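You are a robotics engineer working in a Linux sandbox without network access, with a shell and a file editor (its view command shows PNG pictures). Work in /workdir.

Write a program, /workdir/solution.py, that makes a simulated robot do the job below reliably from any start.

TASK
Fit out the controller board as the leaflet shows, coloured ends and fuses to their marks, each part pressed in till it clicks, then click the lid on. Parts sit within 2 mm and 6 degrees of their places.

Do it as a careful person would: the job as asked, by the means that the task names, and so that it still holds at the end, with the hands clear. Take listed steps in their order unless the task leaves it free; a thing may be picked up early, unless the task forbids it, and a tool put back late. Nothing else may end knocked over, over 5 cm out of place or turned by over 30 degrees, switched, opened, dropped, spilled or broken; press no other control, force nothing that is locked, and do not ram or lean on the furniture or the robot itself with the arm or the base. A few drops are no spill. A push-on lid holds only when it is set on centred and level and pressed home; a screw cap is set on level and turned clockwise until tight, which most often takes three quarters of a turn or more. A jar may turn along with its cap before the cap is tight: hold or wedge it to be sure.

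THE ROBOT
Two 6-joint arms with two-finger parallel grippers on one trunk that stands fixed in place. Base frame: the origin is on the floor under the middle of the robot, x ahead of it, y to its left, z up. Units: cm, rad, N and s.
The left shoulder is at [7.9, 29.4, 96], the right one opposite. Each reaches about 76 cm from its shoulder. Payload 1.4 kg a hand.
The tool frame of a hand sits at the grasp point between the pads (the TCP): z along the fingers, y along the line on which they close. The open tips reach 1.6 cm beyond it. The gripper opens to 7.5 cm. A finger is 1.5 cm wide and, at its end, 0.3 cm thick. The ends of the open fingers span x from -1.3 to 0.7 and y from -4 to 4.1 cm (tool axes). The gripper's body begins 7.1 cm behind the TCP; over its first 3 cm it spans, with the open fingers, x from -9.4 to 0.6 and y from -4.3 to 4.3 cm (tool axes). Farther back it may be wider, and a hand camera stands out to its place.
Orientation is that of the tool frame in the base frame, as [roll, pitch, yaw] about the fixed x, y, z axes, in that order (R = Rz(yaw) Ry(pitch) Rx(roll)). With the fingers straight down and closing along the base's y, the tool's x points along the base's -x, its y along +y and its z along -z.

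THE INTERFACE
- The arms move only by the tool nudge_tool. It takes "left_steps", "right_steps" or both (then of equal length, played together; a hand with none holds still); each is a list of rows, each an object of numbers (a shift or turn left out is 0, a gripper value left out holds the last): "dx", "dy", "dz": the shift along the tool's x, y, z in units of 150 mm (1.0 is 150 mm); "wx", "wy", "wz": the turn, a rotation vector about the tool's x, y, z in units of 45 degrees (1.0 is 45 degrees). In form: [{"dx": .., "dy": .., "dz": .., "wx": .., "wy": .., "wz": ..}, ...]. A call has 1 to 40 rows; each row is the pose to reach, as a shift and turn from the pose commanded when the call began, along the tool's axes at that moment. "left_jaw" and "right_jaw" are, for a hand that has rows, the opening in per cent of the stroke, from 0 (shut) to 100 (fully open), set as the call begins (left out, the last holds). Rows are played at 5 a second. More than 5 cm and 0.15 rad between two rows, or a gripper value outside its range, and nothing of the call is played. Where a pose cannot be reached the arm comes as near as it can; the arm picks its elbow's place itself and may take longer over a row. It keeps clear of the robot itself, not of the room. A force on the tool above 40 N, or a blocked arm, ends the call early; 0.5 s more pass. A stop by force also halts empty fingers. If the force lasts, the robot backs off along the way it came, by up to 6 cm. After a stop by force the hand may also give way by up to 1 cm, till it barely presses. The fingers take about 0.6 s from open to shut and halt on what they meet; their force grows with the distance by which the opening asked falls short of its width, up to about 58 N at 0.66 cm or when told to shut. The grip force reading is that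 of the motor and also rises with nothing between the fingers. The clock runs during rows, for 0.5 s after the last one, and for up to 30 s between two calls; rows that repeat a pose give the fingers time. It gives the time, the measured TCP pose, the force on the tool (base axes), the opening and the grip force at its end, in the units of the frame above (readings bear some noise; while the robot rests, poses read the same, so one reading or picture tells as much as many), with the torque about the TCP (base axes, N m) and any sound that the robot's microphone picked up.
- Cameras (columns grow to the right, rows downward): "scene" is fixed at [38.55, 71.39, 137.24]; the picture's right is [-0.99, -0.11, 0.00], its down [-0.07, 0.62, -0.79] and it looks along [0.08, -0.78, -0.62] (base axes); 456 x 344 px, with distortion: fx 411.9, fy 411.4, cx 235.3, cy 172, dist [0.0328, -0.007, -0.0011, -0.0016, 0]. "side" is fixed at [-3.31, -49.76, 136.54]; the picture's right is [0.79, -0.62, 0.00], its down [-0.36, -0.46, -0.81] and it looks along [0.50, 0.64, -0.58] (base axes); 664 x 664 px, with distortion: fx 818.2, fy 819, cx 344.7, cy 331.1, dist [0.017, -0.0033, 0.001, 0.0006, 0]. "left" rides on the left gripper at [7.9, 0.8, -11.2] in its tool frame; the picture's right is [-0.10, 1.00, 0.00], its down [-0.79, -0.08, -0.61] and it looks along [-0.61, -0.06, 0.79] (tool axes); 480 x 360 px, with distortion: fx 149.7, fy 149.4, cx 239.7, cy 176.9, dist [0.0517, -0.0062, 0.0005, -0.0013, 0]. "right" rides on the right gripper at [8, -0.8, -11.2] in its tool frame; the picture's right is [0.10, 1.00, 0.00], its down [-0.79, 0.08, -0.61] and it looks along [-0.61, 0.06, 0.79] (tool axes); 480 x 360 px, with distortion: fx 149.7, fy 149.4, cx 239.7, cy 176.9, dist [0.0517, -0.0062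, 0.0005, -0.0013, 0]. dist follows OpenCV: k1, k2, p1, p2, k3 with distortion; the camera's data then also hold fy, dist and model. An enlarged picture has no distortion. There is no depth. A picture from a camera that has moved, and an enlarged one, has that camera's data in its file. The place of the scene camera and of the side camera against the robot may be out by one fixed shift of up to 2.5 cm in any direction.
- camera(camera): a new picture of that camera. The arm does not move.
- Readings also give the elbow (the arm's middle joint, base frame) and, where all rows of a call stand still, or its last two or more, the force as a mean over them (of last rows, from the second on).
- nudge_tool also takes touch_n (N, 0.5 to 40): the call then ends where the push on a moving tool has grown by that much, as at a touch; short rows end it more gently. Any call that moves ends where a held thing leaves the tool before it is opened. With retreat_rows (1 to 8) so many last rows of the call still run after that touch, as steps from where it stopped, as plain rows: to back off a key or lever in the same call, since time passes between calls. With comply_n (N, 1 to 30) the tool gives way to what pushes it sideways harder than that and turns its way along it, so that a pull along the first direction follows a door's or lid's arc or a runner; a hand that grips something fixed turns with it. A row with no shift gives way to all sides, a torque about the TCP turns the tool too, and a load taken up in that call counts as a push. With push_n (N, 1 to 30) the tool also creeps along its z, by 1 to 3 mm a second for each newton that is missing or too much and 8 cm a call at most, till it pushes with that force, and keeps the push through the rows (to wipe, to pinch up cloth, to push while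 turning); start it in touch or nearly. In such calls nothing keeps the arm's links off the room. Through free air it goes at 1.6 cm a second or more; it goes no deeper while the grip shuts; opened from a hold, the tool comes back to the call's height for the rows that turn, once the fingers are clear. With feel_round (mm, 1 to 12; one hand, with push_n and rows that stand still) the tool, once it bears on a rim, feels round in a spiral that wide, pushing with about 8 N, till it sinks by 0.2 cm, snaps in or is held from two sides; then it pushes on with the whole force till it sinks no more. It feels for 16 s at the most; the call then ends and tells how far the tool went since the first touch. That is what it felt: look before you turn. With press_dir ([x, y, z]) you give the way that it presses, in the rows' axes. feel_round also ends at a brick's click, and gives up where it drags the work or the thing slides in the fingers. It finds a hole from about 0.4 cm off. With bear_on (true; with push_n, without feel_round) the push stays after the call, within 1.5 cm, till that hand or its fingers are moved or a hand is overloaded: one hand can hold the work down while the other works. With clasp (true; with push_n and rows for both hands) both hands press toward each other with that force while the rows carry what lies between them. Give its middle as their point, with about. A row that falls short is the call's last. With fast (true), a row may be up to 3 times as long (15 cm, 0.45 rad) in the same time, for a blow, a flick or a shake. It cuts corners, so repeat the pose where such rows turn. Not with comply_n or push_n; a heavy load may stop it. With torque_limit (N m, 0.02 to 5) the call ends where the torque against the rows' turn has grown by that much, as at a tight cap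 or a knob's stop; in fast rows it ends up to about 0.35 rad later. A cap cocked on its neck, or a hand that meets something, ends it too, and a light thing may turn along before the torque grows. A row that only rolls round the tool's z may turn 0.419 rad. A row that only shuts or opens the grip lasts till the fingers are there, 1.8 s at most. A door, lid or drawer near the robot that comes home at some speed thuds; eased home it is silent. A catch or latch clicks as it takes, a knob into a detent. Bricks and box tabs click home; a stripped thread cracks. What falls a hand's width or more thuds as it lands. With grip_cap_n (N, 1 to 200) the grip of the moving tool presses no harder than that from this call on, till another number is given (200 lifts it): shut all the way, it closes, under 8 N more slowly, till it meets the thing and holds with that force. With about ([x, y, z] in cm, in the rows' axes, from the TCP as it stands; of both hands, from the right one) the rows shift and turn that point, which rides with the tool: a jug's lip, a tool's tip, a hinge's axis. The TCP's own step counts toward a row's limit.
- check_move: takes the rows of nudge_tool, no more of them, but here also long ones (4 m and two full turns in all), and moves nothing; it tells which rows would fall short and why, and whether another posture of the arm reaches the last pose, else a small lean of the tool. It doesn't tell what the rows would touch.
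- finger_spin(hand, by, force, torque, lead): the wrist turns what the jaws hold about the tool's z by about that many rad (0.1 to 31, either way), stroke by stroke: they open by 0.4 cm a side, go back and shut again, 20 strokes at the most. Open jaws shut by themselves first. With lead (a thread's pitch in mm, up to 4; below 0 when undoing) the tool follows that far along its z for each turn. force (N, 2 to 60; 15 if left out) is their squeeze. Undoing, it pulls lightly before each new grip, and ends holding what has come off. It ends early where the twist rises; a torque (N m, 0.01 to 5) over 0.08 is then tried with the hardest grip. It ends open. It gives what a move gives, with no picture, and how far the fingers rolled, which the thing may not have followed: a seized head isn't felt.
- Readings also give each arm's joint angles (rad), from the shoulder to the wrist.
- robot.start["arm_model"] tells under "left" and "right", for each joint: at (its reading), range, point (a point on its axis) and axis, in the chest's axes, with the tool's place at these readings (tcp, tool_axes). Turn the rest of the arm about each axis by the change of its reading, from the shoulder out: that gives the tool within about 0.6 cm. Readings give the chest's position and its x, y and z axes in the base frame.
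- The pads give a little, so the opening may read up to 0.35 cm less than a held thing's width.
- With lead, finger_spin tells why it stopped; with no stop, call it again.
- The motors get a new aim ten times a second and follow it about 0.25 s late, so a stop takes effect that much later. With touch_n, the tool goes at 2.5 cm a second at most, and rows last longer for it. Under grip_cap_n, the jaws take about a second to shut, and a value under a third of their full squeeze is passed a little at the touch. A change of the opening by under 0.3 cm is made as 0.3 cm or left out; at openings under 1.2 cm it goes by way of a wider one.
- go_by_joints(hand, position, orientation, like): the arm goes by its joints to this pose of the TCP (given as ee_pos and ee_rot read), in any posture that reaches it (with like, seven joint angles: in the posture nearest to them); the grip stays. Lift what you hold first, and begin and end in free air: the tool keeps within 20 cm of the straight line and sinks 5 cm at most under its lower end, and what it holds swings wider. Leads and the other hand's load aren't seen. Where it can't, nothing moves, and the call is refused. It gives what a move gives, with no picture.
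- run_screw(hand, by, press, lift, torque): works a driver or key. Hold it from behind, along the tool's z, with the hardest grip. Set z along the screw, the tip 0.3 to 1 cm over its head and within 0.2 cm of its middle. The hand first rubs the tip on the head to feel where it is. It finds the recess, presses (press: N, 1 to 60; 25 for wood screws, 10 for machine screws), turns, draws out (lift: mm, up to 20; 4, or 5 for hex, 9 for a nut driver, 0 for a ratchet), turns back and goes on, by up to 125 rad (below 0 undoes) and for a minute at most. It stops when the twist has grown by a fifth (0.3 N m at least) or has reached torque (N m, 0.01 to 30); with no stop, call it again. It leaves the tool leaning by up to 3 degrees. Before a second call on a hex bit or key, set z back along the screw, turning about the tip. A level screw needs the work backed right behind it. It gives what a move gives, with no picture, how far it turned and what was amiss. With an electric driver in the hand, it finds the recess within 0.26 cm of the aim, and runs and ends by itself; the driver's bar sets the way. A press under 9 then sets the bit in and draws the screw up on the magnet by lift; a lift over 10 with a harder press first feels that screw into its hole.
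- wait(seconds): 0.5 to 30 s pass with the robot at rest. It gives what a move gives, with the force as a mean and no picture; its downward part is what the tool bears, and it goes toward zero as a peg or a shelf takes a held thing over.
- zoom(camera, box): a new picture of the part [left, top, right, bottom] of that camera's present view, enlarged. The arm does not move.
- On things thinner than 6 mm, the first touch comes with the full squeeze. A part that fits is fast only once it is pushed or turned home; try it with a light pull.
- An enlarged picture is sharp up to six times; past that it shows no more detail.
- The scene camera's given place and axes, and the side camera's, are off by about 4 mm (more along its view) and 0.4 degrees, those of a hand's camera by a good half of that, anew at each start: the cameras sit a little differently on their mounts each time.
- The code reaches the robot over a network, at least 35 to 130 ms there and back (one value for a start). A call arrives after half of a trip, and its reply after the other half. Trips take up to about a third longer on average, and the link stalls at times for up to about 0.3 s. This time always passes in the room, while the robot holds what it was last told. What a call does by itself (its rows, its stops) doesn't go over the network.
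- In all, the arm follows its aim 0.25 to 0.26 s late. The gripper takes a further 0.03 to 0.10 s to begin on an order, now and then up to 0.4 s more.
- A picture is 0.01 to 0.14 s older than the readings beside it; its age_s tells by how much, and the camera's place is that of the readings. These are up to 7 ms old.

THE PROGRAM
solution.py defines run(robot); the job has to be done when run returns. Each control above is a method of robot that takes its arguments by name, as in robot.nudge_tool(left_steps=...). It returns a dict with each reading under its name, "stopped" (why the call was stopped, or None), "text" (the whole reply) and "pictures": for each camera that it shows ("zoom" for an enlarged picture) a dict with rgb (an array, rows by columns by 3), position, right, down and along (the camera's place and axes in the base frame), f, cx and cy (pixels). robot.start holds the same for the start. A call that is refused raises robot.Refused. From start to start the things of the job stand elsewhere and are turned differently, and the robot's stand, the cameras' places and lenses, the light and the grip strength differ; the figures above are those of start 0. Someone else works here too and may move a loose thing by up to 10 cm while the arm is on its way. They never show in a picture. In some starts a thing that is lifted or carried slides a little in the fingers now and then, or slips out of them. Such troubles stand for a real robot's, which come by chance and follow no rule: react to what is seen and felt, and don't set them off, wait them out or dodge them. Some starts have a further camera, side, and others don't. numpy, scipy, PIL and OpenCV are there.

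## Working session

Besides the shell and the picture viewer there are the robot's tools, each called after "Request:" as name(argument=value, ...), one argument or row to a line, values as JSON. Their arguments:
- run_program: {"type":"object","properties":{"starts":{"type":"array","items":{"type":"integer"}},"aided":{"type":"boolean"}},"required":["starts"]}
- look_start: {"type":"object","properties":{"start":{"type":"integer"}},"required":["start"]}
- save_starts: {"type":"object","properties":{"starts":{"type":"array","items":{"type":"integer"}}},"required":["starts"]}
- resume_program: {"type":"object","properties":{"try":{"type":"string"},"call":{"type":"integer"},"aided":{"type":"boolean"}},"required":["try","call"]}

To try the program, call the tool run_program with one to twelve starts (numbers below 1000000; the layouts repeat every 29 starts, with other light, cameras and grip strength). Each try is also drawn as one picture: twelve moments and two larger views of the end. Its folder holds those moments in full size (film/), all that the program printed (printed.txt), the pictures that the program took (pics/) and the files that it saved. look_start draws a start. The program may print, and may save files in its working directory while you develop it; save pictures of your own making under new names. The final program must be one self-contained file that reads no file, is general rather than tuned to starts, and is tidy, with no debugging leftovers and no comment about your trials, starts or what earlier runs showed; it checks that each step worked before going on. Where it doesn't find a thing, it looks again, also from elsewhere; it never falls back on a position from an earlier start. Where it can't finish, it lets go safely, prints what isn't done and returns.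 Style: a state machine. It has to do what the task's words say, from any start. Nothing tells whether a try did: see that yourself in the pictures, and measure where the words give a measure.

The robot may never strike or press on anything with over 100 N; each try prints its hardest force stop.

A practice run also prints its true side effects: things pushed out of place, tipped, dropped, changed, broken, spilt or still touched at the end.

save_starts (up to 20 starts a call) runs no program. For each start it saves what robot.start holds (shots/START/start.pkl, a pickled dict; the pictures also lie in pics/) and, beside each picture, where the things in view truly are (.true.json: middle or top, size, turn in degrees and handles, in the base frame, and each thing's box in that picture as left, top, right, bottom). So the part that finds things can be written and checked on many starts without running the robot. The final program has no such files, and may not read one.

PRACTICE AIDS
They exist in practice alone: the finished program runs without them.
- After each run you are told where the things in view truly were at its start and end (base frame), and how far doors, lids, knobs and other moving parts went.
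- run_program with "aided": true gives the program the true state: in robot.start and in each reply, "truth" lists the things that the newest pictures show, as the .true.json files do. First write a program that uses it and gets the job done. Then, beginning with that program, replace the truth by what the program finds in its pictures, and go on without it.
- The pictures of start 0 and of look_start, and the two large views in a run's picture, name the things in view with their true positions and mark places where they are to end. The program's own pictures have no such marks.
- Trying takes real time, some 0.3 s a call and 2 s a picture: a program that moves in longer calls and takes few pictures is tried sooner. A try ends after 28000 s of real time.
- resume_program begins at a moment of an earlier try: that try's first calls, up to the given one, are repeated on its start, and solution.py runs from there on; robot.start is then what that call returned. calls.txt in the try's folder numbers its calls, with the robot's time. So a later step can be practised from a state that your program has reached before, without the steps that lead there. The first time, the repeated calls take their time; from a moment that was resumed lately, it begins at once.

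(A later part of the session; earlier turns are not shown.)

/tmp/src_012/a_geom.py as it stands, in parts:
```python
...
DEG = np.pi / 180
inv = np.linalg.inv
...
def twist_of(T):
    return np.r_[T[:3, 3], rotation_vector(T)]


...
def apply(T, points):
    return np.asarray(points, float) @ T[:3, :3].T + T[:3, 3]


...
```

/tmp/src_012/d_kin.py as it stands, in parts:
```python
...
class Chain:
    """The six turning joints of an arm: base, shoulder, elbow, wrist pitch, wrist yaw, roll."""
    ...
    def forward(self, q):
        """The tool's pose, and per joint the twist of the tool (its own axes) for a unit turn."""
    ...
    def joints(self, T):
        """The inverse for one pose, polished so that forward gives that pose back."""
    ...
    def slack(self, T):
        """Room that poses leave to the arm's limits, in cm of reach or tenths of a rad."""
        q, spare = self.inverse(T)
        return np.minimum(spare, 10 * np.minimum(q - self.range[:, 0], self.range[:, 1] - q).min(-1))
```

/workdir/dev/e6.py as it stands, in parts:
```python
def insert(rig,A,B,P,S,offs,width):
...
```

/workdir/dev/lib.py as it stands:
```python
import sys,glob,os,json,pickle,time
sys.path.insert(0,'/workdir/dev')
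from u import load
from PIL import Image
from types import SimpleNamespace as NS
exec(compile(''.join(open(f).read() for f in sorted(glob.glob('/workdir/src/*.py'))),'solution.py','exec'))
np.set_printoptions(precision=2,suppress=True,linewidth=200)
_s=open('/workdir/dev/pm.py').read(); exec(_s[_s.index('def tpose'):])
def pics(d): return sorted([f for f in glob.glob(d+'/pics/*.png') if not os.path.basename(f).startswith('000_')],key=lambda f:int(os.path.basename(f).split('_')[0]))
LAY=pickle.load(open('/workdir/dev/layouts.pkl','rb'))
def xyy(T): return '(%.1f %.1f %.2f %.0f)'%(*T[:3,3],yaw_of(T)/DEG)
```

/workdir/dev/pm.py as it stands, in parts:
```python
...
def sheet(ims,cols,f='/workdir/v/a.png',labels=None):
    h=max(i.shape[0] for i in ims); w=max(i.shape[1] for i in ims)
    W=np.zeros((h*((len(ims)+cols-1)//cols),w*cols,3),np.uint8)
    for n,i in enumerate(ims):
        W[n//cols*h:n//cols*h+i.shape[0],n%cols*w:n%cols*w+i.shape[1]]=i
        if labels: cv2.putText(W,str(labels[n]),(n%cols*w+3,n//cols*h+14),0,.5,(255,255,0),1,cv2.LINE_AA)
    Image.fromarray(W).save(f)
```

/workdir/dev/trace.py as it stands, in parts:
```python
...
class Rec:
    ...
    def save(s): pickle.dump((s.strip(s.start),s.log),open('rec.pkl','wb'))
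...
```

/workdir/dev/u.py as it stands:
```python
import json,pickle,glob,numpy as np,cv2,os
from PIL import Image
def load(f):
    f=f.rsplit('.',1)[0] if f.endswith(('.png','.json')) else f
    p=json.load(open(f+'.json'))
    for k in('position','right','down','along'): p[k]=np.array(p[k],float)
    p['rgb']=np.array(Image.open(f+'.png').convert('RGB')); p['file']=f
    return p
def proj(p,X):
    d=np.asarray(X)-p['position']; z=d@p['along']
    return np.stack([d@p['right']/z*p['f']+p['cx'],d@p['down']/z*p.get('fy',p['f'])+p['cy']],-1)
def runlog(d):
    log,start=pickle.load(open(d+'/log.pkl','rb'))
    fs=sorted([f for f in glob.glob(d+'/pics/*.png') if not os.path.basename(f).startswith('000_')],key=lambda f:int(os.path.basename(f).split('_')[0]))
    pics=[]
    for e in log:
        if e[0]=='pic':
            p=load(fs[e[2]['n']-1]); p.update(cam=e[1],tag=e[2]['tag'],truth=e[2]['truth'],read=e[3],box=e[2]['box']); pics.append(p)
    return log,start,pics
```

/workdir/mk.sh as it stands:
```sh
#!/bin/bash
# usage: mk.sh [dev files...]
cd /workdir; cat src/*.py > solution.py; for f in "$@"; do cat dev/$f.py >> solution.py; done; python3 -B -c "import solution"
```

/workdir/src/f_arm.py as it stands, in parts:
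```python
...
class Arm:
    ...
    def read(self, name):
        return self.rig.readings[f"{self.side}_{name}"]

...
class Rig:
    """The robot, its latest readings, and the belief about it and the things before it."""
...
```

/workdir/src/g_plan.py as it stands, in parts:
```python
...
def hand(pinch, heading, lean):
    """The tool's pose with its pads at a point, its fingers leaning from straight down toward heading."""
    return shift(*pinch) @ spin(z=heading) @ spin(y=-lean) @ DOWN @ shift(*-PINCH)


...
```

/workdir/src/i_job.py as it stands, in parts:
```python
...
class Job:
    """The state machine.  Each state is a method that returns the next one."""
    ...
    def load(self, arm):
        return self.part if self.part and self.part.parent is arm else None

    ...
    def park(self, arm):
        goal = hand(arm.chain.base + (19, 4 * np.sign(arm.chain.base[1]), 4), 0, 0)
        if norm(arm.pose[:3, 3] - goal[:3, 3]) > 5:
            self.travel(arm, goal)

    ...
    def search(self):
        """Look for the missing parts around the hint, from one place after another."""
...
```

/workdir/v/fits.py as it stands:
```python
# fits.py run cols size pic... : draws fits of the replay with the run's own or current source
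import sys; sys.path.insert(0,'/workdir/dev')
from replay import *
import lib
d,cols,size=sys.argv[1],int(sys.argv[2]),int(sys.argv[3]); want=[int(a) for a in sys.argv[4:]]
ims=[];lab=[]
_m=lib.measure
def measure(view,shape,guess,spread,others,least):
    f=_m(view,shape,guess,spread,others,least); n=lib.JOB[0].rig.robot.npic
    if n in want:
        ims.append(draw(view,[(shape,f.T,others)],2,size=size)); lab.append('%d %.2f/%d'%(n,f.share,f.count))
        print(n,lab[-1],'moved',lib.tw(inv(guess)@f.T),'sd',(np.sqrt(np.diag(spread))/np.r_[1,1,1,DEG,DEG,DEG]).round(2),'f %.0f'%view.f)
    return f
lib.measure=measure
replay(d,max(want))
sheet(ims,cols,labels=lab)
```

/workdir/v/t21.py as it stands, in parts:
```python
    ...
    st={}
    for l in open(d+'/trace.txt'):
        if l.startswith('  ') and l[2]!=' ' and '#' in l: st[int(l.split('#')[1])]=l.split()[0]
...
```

View /workdir/v/a.png

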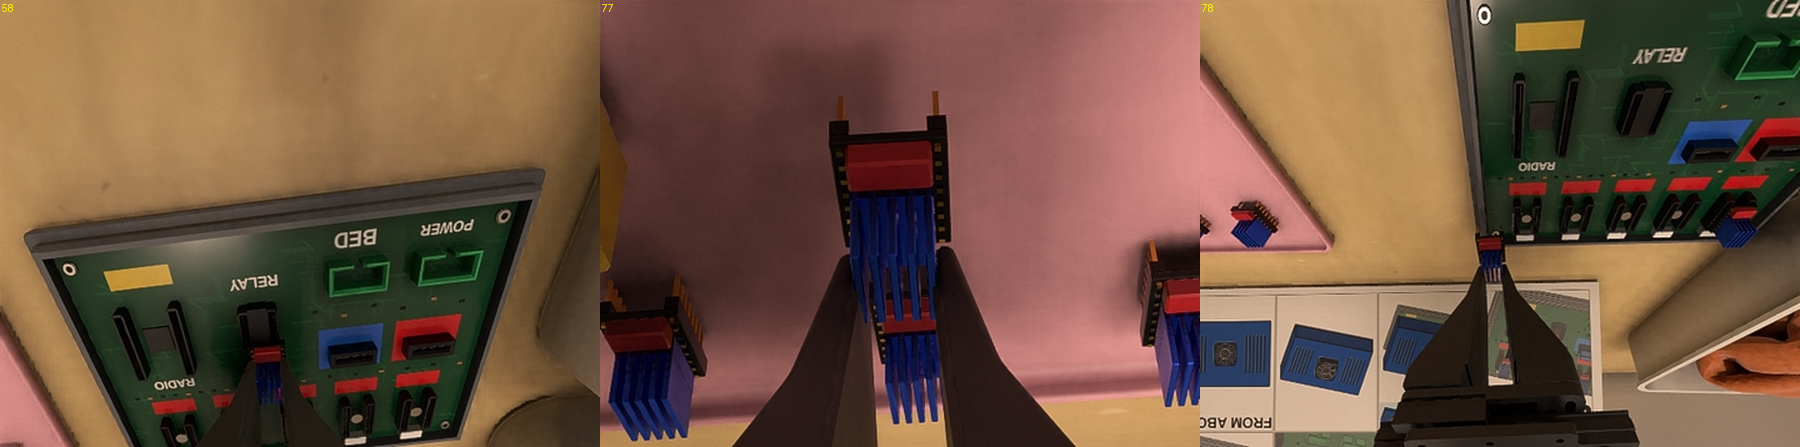

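```bash
cd /workdir && for s in 4 7 8 10 14 15 11; do echo $s $(awk '/^== lid/{f=1} f' runs/013_start$s/trace.txt | grep -E "^== lid|board" | cut -c1-60 | head -4); done; awk '/^== lid/{f=1} f' runs/013_start11/trace.txt | grep '!' | head -4 | cut -c1-250; awk '/^== lid/{f=1} f' runs/013_start2/trace.txt | cut -c1-170; cat > v/lidp.py <<'E'
import sys; sys.path.insert(0,'/workdir/dev')
from lib import *
import re
ims=[];lab=[]
for d in sys.argv[1:]:
    t=open(d+'/trace.txt').read(); t=t[t.index('== lid'):]; n=int(re.search(r'p(\d+) board',t).group(1))
    ims.append(cv2.resize(load(pics(d)[n-1])['rgb'],(480,360),interpolation=cv2.INTER_AREA)); lab.append(d[9:]+' p%d'%n)
sheet(ims,4,labels=lab)
E
python3 v/lidp.py runs/013_start{2,4,7,8,10,11,14,15}
```

```text
4 == lid right head 0 lean 10 cost 3.0 at [ 41.9 -22.5 74.2] == lid left head 180 lean 25 cost 0.5 at [ 42.1 -10.6 74.2] p257 board 0.44/111 MISS p259 board 0.83/198
7 == lid left head -90 lean 40 cost 1.6 at [ 42.9 -16.5 74.5] p202 board 0.40/96 MISS p204 board 0.08/26 MISS p207 board 0.12/22 MISS
8 == lid right head 90 lean 10 cost 3.6 at [ 47. -21.6 74.2] == lid left head 90 lean 35 cost 1.1 at [ 46.8 -13.1 74.2] p279 board 0.43/105 MISS p281 board 0.06/18 MISS
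10 == lid right head 90 lean 15 cost 3.5 at [ 50. -17.3 74.5] == lid left head 90 lean 30 cost 0.9 at [50.7 -7.2 74.5] to p243 board 0.53/133 MISS p246 board 0.82/197
14 == lid left head -90 lean 45 cost 2.2 at [ 44.6 -16.7 74.1] p190 board 0.39/83 MISS p192 board 0.83/197 p193 board 0.67/236
15 == lid right head 90 lean 10 cost 3.6 at [ 49.3 -20.8 74.2] == lid left head 90 lean 35 cost 1.1 at [ 49.4 -10.5 74.2] p235 board 0.54/124 MISS p237 board 0.81/185
11 == lid right head 0 lean 45 cost 2.3 at [ 46. -26.7 74.5] p269 board 0.45/111 MISS p275 board 0.06/6 MISS
    ! 619 left hand out of reach, approached as far as the arm can: row 28 (row 28: the arm would meet the robot's body; short by 1.5 cm and 0.14 rad)
    ! 620 left hand out of reach, approached as far as the arm can: row 7 (row 7: joint 6 at its end (1 is at the shoulder); short by 0.7 cm and 0.052 rad)
    ! 622 left hand out of reach, approached as far as the arm can: row 23 (row 23: the arm would meet the robot's body; short by 0.5 cm and 0.035 rad)
    ! 623 left hand out of reach, approached as far as the arm can: row 1 (row 1: the arm would meet the robot's body; short by 1.7 cm and 0.14 rad)
== lid left head -90 lean 40 cost 1.7 at [ 42.9 -16.9  73.9] to slot [48.6 19.3]
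  approach #406
    p194 lid 0.68/181 tool[ 0.34  0.31  3.67| 0.9 -0.3 -0.5] F[-5.  6.  0.] w6.24
  straddle #408
    p195 lid 0.77/199 tool[ 0.04  0.09  1.49| 0.6  0.3  0.1] F[-3.  4.  2.] w6.24
    p196 lid 0.77/166 tool[ 0.09  0.03  0.54| 0.3 -0.0  0.1] F[-0.  0.  2.] w6.24
    p197 lid 0.81/180 tool[-0.02  0.05 -0.10| 0.4  0.3 -0.0] F[-1.  1.  2.] w6.24
    p198 lid 0.80/179 tool[ 0.00  0.04 -0.21| 0.1  0.1 -0.0] F[ 4. -5. -0.] w6.21
    p199 lid 0.80/180 tool[ 0.05 -0.00 -0.15| 0.1  0.0 -0.1] F[-2.  2. -2.] w6.24
    p200 lid 0.79/177 tool[ 0.06 -0.02 -0.13| 0.0 -0.0 -0.0] F[-2.  2. -2.] w6.24
  take #420
    p201 lid 0.80/173 held[-0.02 -0.05  0.21|-0.1  0.0  0.0] F[ 3. -2. -5.] w4.97
  carry #423
    p202 board 0.50/130 MISS
    p204 board 0.74/205
    p205 board 0.74/312
  choose #433
  carry #433
    p206 board 0.54/150 MISS
    p208 board 0.72/202
    p209 board 0.70/269
  choose #443
  carry #443
    p210 board 0.56/157
  align #447
    p211 board 0.57/73 lid 0.66/294 off[ 0.00  0.52  4.15| 1.3  0.5  0.1] held[-0.02 -0.04  0.22| 0.2  0.2 -0.0] F[-1.  1.  0.] w4.97
    p212 board 0.67/62 lid 0.72/363 off[-0.16  0.40  1.63| 0.6  0.1 -0.2] held[-0.04 -0.02  0.20| 0.0  0.1 -0.2] F[-2.  2.  1.] w4.97
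    p213 board 0.60/35 lid 0.76/381 off[ 0.03  0.29  0.88| 0.5 -0.3 -0.3] held[-0.05 -0.00  0.19| 0.0  0.0 -0.4] F[-1.  0.  1.] w4.97
    p214 board 0.51/23 lid 0.75/374 off[ 0.08  0.30  0.84| 0.4 -0.0  0.3] held[-0.07  0.02  0.16|-0.1  0.0 -0.5] F[ 4. -3. -2.] w4.97
    p215 board 0.60/29 lid 0.75/376 off[ 0.09  0.26  0.87| 0.4 -0.1  0.2] held[-0.06  0.03  0.15|-0.1  0.1 -0.4] F[ 1. -1. -4.] w4.97
    p216 board 0.60/27 lid 0.75/376 off[ 0.07  0.25  0.90| 0.4 -0.0  0.2] held[-0.06  0.03  0.15|-0.1  0.1 -0.5] F[-0. -1. -4.] w4.97
  press #459
    p217 board 0.33/14 MISS lid 0.74/370 off[ 0.07  0.10  0.23| 0.5 -0.1 -0.1] held[-0.06  0.03  0.16|-0.0  0.1 -0.5] F[-1. -1.  1.] w4.97
    p218 board 0.38/16 lid 0.75/373 off[ 0.01  0.06  0.11| 0.5 -0.1 -0.2] held[-0.06  0.03  0.20| 0.0  0.1 -0.5] F[-6.  2.  3.] w4.97
    p219 board 0.30/16 MISS lid 0.75/375 off[ 0.03  0.05  0.04| 0.3 -0.2 -0.3] held[-0.07  0.04  0.21| 0.1 -0.0 -0.4] F[-6.  0.  7.] w4.97
    p220 board 0.54/33 lid 0.76/391 off[-0.04 -0.01 -0.04|-0.2 -0.2 -0.2] held[-0.08  0.05  0.22| 0.0  0.1 -0.5] F[-4. -5. 10.] w4.97
    ! 468 heard: snap
    p221 board 0.39/19 lid 0.78/397 off[-0.03  0.01 -0.13|-0.3  0.1 -0.5] held[-0.09  0.06  0.25|-0.0  0.1 -0.6] F[-8. -2. 12.] w4.97
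  release #469
  inspect #472
    p222 board 0.45/19 lid 0.71/394 off[ 0.00  0.08 -0.09|-0.3  0.1  0.0] F[ 3. -1. -2.] w5.86
  choose #473
  finish #473
cpu 53.094254795 pics 222
```

View /workdir/v/a.png

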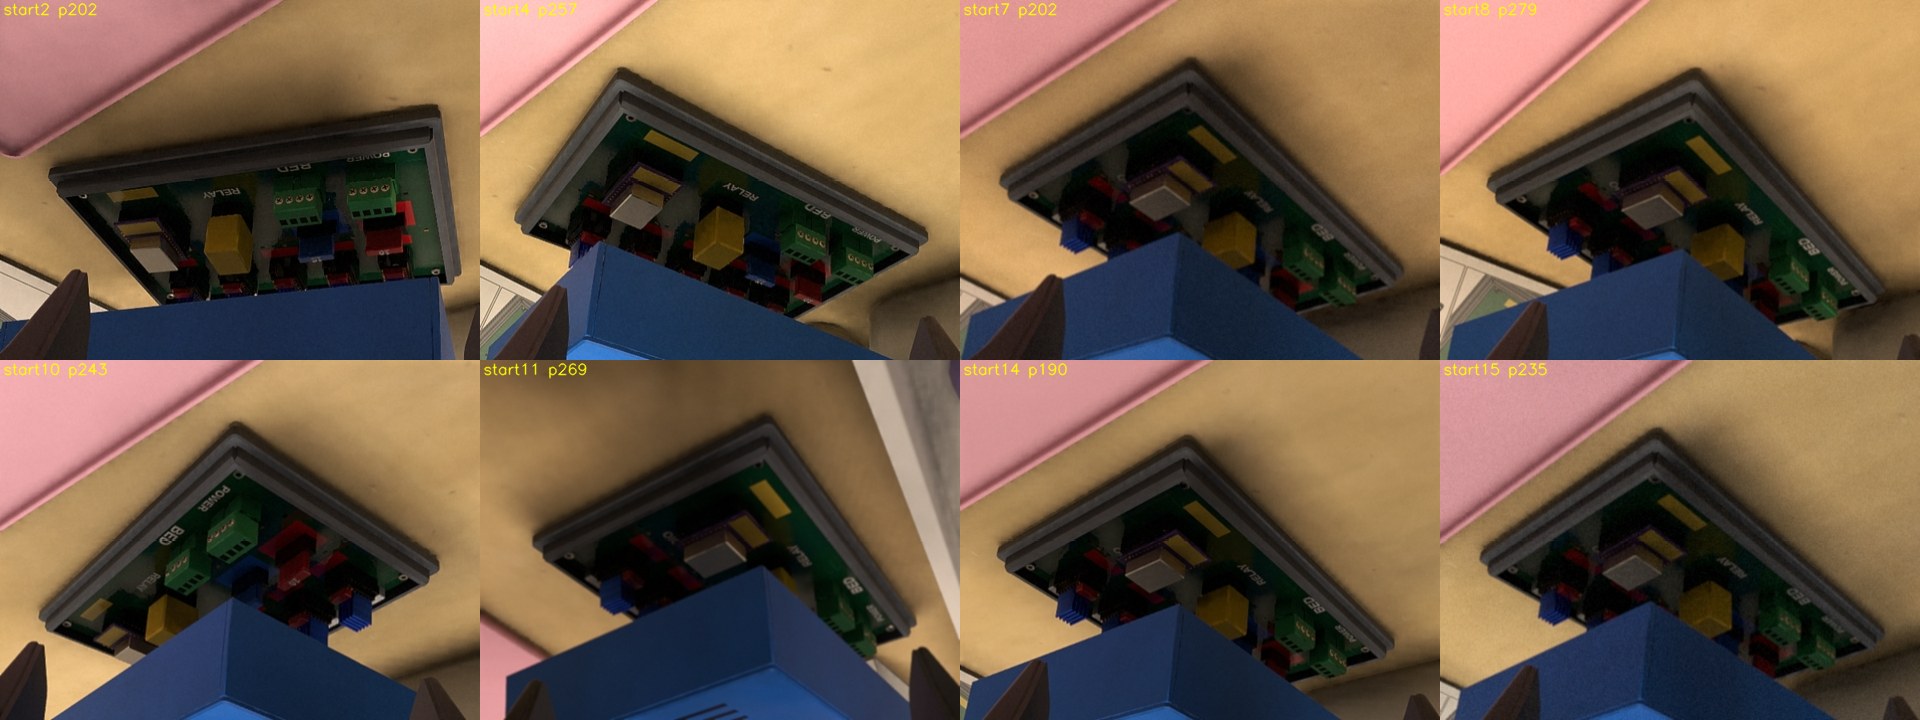

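```bash
cd /workdir && time python3 v/fits.py runs/013_start2 3 640 210 214 221 | cut -c1-200
```

```text
210 210 0.56/157 moved [-0.22  0.07  0.36| 0.7  0.0 -0.1] sd [0.51 0.52 0.41 0.53 0.47 1.13] f 744
214 214 0.51/23 moved [-0.01  0.02  0.06| 0.1 -0.0  0.1] sd [0.31 0.32 0.19 0.28 0.23 1.52] f 693
214 214 0.75/374 moved [-0.04  0.08 -0.06|-0.1  0.0 -0.0] sd [0.17 0.44 0.19 4.02 1.08 1.07] f 693
221 221 0.39/19 moved [-0.02  0.00  0.03| 0.0 -0.0  0.4] sd [0.31 0.31 0.19 0.28 0.24 1.52] f 702
221 221 0.78/397 moved [-0.05  0.09  0.13|-0.1  0.1 -0.1] sd [0.17 0.44 0.19 4.02 1.08 1.07] f 702
real	0m55.384s
user	0m56.371s
sys	0m0.308s
```

View /workdir/v/a.png

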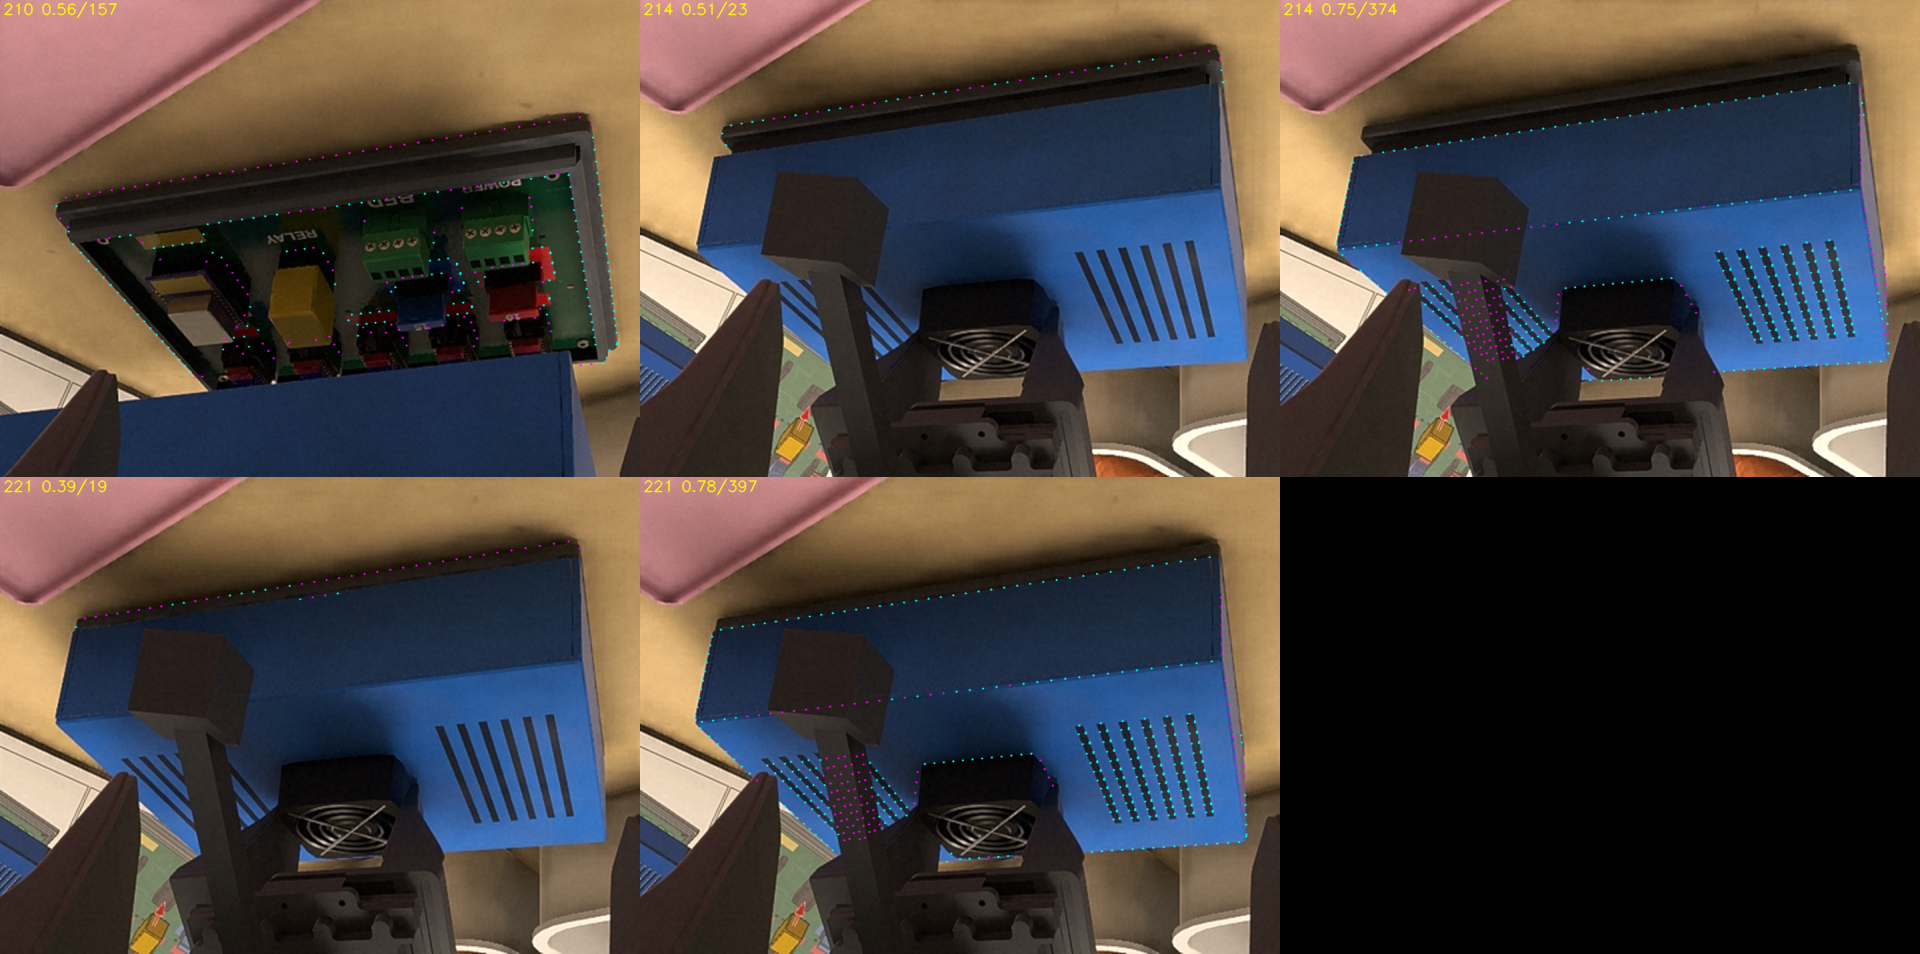

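```bash
cd /workdir && cat > dev/e8.py <<'E'
import pickle
def run(robot):
    rig=Rig(robot); out=[]; job=Job(robot); rig=job.rig
    for a in rig.arms: job.park(a)
    U=np.r_[15.0,15,15,np.full(3,np.pi/4)]; rng=np.random.default_rng(0)
    for arm in rig.arms:
        n=0
        while n<(260 if arm.side=='right' else 60):
            T=hand((rng.uniform(18,42),rng.uniform(-32,26)*(1 if arm.side=='right' else -1),rng.choice([76,76,82,92,98])),rng.uniform(-np.pi,np.pi),rng.uniform(-25,50)*DEG)
            if arm.chain.slack(T)<1: continue
            n+=1
            first,last=arm.chain.joints(arm.command),arm.chain.joints(T)
            rows=[dict(zip(("dx","dy","dz","wx","wy","wz"),map(float,twist_of(inv(arm.command)@arm.chain.forward(first+u*(last-first))[0])/U))) for u in (.25,.5,.75,1)]
            r=robot.check_move(**{arm.side+'_steps':rows}); out.append((arm.side,T,r['text']))
    pickle.dump(({k:v for k,v in robot.start.items() if k!='pictures'},out),open('chk.pkl','wb'))
E
./mk.sh e8
```

```text
(no output)
```

Request:
run_program(
  starts=[9],
  aided=true,
)

```text
start 9: the program ran to its end; ended at 25 s after 322 calls; force stops 0; side effects: none; picture: runs/014_start9/film.png
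truly, at the start (base frame, cm): controller board middle [35.7, 17.0, 75.0], turned -175.0 degrees; motor driver middle [51.4, 1.8, 75.6], turned -85.0 degrees; motor driver middle [51.8, -3.2, 75.6], turned -85.0 degrees; motor driver middle [52.2, -8.2, 75.6], turned -85.0 degrees; motor driver middle [46.6, 1.4, 75.6], turned -85.0 degrees; motor driver middle [47.0, -3.6, 75.6], turned -85.0 degrees; red blade fuse middle [32.5, 0.2, 75.4], turned -85.0 degrees; blue blade fuse middle [32.9, -4.7, 75.4], turned -85.0 degrees; terminal block middle [41.3, 1.0, 75.4], turned -85.0 degrees; terminal block middle [41.7, -4.0, 75.4], turned -85.0 degrees; plug-in relay middle [46.7, -8.6, 75.8], turned -85.0 degrees; radio module middle [36.7, -9.4, 75.3], turned -85.0 degrees; fan lid middle [43.7, -19.9, 77.5], turned 5.0 degrees; antistatic tray middle [43.0, -11.6, 74.6], turned -85.0 degrees; purple t-shirt middle [35.8, 40.9, 77.9], its own corners (two of the hem, then the upper outer ends) [[39.0, 45.0, 74.5], [36.5, 40.1, 74.5], [24.6, 39.8, 74.5], [31.9, 43.4, 74.5]], the middle of its top edge [33.4, 41.7, 81.3], 16% lying open; laundry basket middle [35.8, 42.0, 77.5], turned -90.0 degrees
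truly, at the end (base frame, cm): controller board middle [35.7, 17.0, 75.0], turned -175.0 degrees; motor driver middle [51.4, 1.8, 75.6], turned -85.0 degrees; motor driver middle [51.8, -3.2, 75.6], turned -85.0 degrees; motor driver middle [52.2, -8.2, 75.6], turned -85.0 degrees; motor driver middle [46.6, 1.4, 75.6], turned -85.0 degrees; motor driver middle [47.0, -3.6, 75.6], turned -85.0 degrees; red blade fuse middle [32.5, 0.2, 75.4], turned -85.0 degrees; blue blade fuse middle [32.9, -4.7, 75.4], turned -85.0 degrees; terminal block middle [41.3, 1.0, 75.4], turned -85.0 degrees; terminal block middle [41.7, -4.0, 75.4], turned -85.0 degrees; plug-in relay middle [46.7, -8.6, 75.8], turned -85.0 degrees; radio module middle [36.7, -9.4, 75.3], turned -85.0 degrees; fan lid middle [43.7, -19.9, 77.5], turned 5.0 degrees; purple t-shirt middle [35.8, 40.9, 77.9], its own corners (two of the hem, then the upper outer ends) [[39.0, 45.0, 74.5], [36.5, 40.1, 74.5], [24.6, 39.8, 74.5], [31.9, 43.4, 74.5]], the middle of its top edge [33.4, 41.7, 81.3], 16% lying open; laundry basket middle [35.8, 42.0, 77.5], turned -90.0 degrees; folded teal t-shirt middle [39.1, -43.5, 77.1], turned -89.0 degrees
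```

```bash
cd /workdir && cat > v/t28.py <<'E'
import sys,re; sys.path.insert(0,'/workdir/dev')
from lib import *
start,out=pickle.load(open('runs/014_start9/chk.pkl','rb'))
print(collections.Counter(re.sub(r'[-\d.]+','#',t)[:150] for _,_,t in out).most_common(4))
rows=[]
im=np.full((600,1800,3),255,np.uint8)
for s,T,t in out:
    c=Chain(start,s); q=c.joints(T); sg=1 if s=='right' else -1
    m=re.search(r'row 4[^\n]*',t); bad=bool(m and 'body' in m.group(0)); 
    P=[apply(T,p)*(1,sg,1) for p in((8.8,0,-12.2),c.wrist,(-9,0,-8.6))]
    rows.append((bad,q[0],*P))
    for k,p in enumerate(P): cv2.circle(im,(int(k*600+300-p[1]*7),int(600-p[0]*12)),4,(255,0,0) if bad else (0,150,0),-1 if p[2]>96 else 1)
for x in(10,15,20,25): cv2.line(im,(0,600-x*12),(1800,600-x*12),(200,200,200))
for k in range(3):
    for y in(-20,-10,0,10,20): cv2.line(im,(k*600+300-y*7,0),(k*600+300-y*7,600),(200,200,200))
Image.fromarray(im).save('v/a.png')
for r in rows:
    if r[0]: print('%.2f'%r[1],*[p.round(0) for p in r[2:]])
E
python3 v/t28.py | head -60
```

```text
[('every row is in reach', 263), ("right hand would fall short: row # (row #: the arm would meet the robot's body; short by # cm and # rad; no clear posture reaches the last pose from h", 43), ("left hand would fall short: row # (row #: the arm would meet the robot's body; short by # cm and # rad; no clear posture reaches the last pose from he", 10), ("right hand would fall short: row # (row #: the arm would meet the robot's body; short by # cm and # rad; another posture of the arm reaches the last p", 2)]
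1.25 [ 21. -13.  97.] [16.  1. 97.] [16.  2. 88.]
1.15 [33.  8. 83.] [24. 10. 93.] [16. 11. 89.]
1.18 [ 24. -12.  94.] [ 18.  -0. 100.] [16.  4. 92.]
1.07 [27. -4. 80.] [24.  3. 92.] [21. 11. 89.]
0.94 [ 24. -13.  84.] [22. -8. 97.] [19.  1. 95.]
0.90 [ 22. -20.  89.] [ 21. -11.  99.] [20. -3. 95.]
1.20 [10. -2. 91.] [ 19.   3. 100.] [25.  7. 94.]
1.09 [14. -6. 87.] [21. -2. 98.] [28.  1. 95.]
1.34 [10.  8. 84.] [15.  9. 97.] [24.  9. 95.]
0.98 [ 25. -19.  90.] [22. -6. 93.] [22. -2. 85.]
0.44 [ 10. -17.  95.] [ 21. -23. 100.] [ 26. -25.  92.]
1.15 [11.  2. 89.] [18. -4. 99.] [ 23. -10.  95.]
1.43 [ 22. -16.  97.] [  8. -13.  97.] [  7. -13.  88.]
1.19 [10. -8. 86.] [16. -4. 98.] [24.  1. 95.]
1.03 [30. -3. 80.] [25.  1. 92.] [18.  7. 89.]
1.11 [ 10. -12.  82.] [17. -7. 93.] [24. -3. 89.]
1.15 [16.  8. 81.] [24. 10. 93.] [32. 11. 89.]
0.29 [ 11. -30.  87.] [ 21. -25.  94.] [ 27. -23.  87.]
0.85 [ 15. -20.  90.] [ 24. -10.  93.] [26. -7. 85.]
-0.60 [ 21. -25.  97.] [ 18. -39.  97.] [ 18. -40.  88.]
-0.39 [ 22. -22.  92.] [ 21. -36.  90.] [ 21. -37.  81.]
0.91 [ 24. -19.  83.] [ 22. -10.  93.] [20. -2. 89.]
-0.17 [ 12. -26.  88.] [ 23. -33.  94.] [ 28. -36.  87.]
0.32 [ 24. -35.  85.] [ 21. -25.  94.] [ 19. -18.  88.]
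0.82 [ 14. -23.  85.] [ 18. -17.  98.] [ 22. -10.  95.]
0.53 [ 15. -34.  90.] [ 21. -21.  93.] [ 23. -18.  84.]
0.18 [ 21. -17.  85.] [ 21. -27.  94.] [ 21. -35.  88.]
0.92 [18.  4. 86.] [25. -5. 94.] [ 30. -10.  87.]
1.33 [ 9. 12. 82.] [17. 15. 93.] [24. 18. 89.]
1.08 [10.  5. 88.] [22. -1. 94.] [27. -3. 86.]
0.60 [ 12. -24.  90.] [ 24. -18.  93.] [ 27. -16.  85.]
1.20 [16.  2. 96.] [23. 14. 99.] [25. 17. 90.]
0.32 [ 13. -33.  84.] [ 20. -25.  94.] [ 25. -20.  88.]
0.97 [11.  2. 96.] [24. -4. 99.] [27. -5. 91.]
1.05 [11. -9. 88.] [22. -3. 94.] [27. -0. 87.]
-0.16 [ 13. -39.  87.] [ 17. -32.  99.] [ 21. -24.  95.]
-0.19 [ 24. -20.  89.] [ 20. -33.  94.] [ 18. -37.  86.]
1.25 [10.  1. 82.] [18.  5. 93.] [25.  8. 89.]
1.10 [ 17. -16.  88.] [20. -3. 94.] [21.  2. 86.]
1.12 [26. -2. 82.] [24.  6. 93.] [22. 14. 89.]
1.17 [ 8. -8. 85.] [ 15. -10.  98.] [ 23. -12.  95.]
1.04 [ 12. -15.  84.] [19. -8. 94.] [24. -2. 88.]
0.44 [ 29. -34.  97.] [ 20. -24.  97.] [ 18. -22.  88.]
1.04 [ 15. -10.  86.] [21. -5. 98.] [27.  1. 95.]
-0.12 [ 26. -20.  89.] [ 21. -32.  93.] [ 19. -36.  85.]
0.37 [ 11. -19.  86.] [ 22. -24.  94.] [ 28. -27.  87.]
1.00 [30. -7. 82.] [26.  0. 93.] [22.  8. 89.]
1.28 [25.  0. 87.] [18. 10. 94.] [14. 15. 87.]
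0.46 [ 15. -13.  86.] [ 24. -21.  94.] [ 29. -26.  87.]
1.09 [33. -3. 87.] [24.  5. 94.] [20.  9. 87.]
1.21 [34. 11. 86.] [23. 13. 94.] [16. 15. 87.]
1.25 [28. -1. 97.] [19.  9. 98.] [18. 11. 89.]
0.78 [ 16. -26.  91.] [ 20. -16. 100.] [23. -9. 94.]
1.30 [24.  2. 94.] [ 18.  13. 100.] [15. 18. 92.]
1.18 [12. -5. 78.] [17. -4. 91.] [25. -1. 89.]
```

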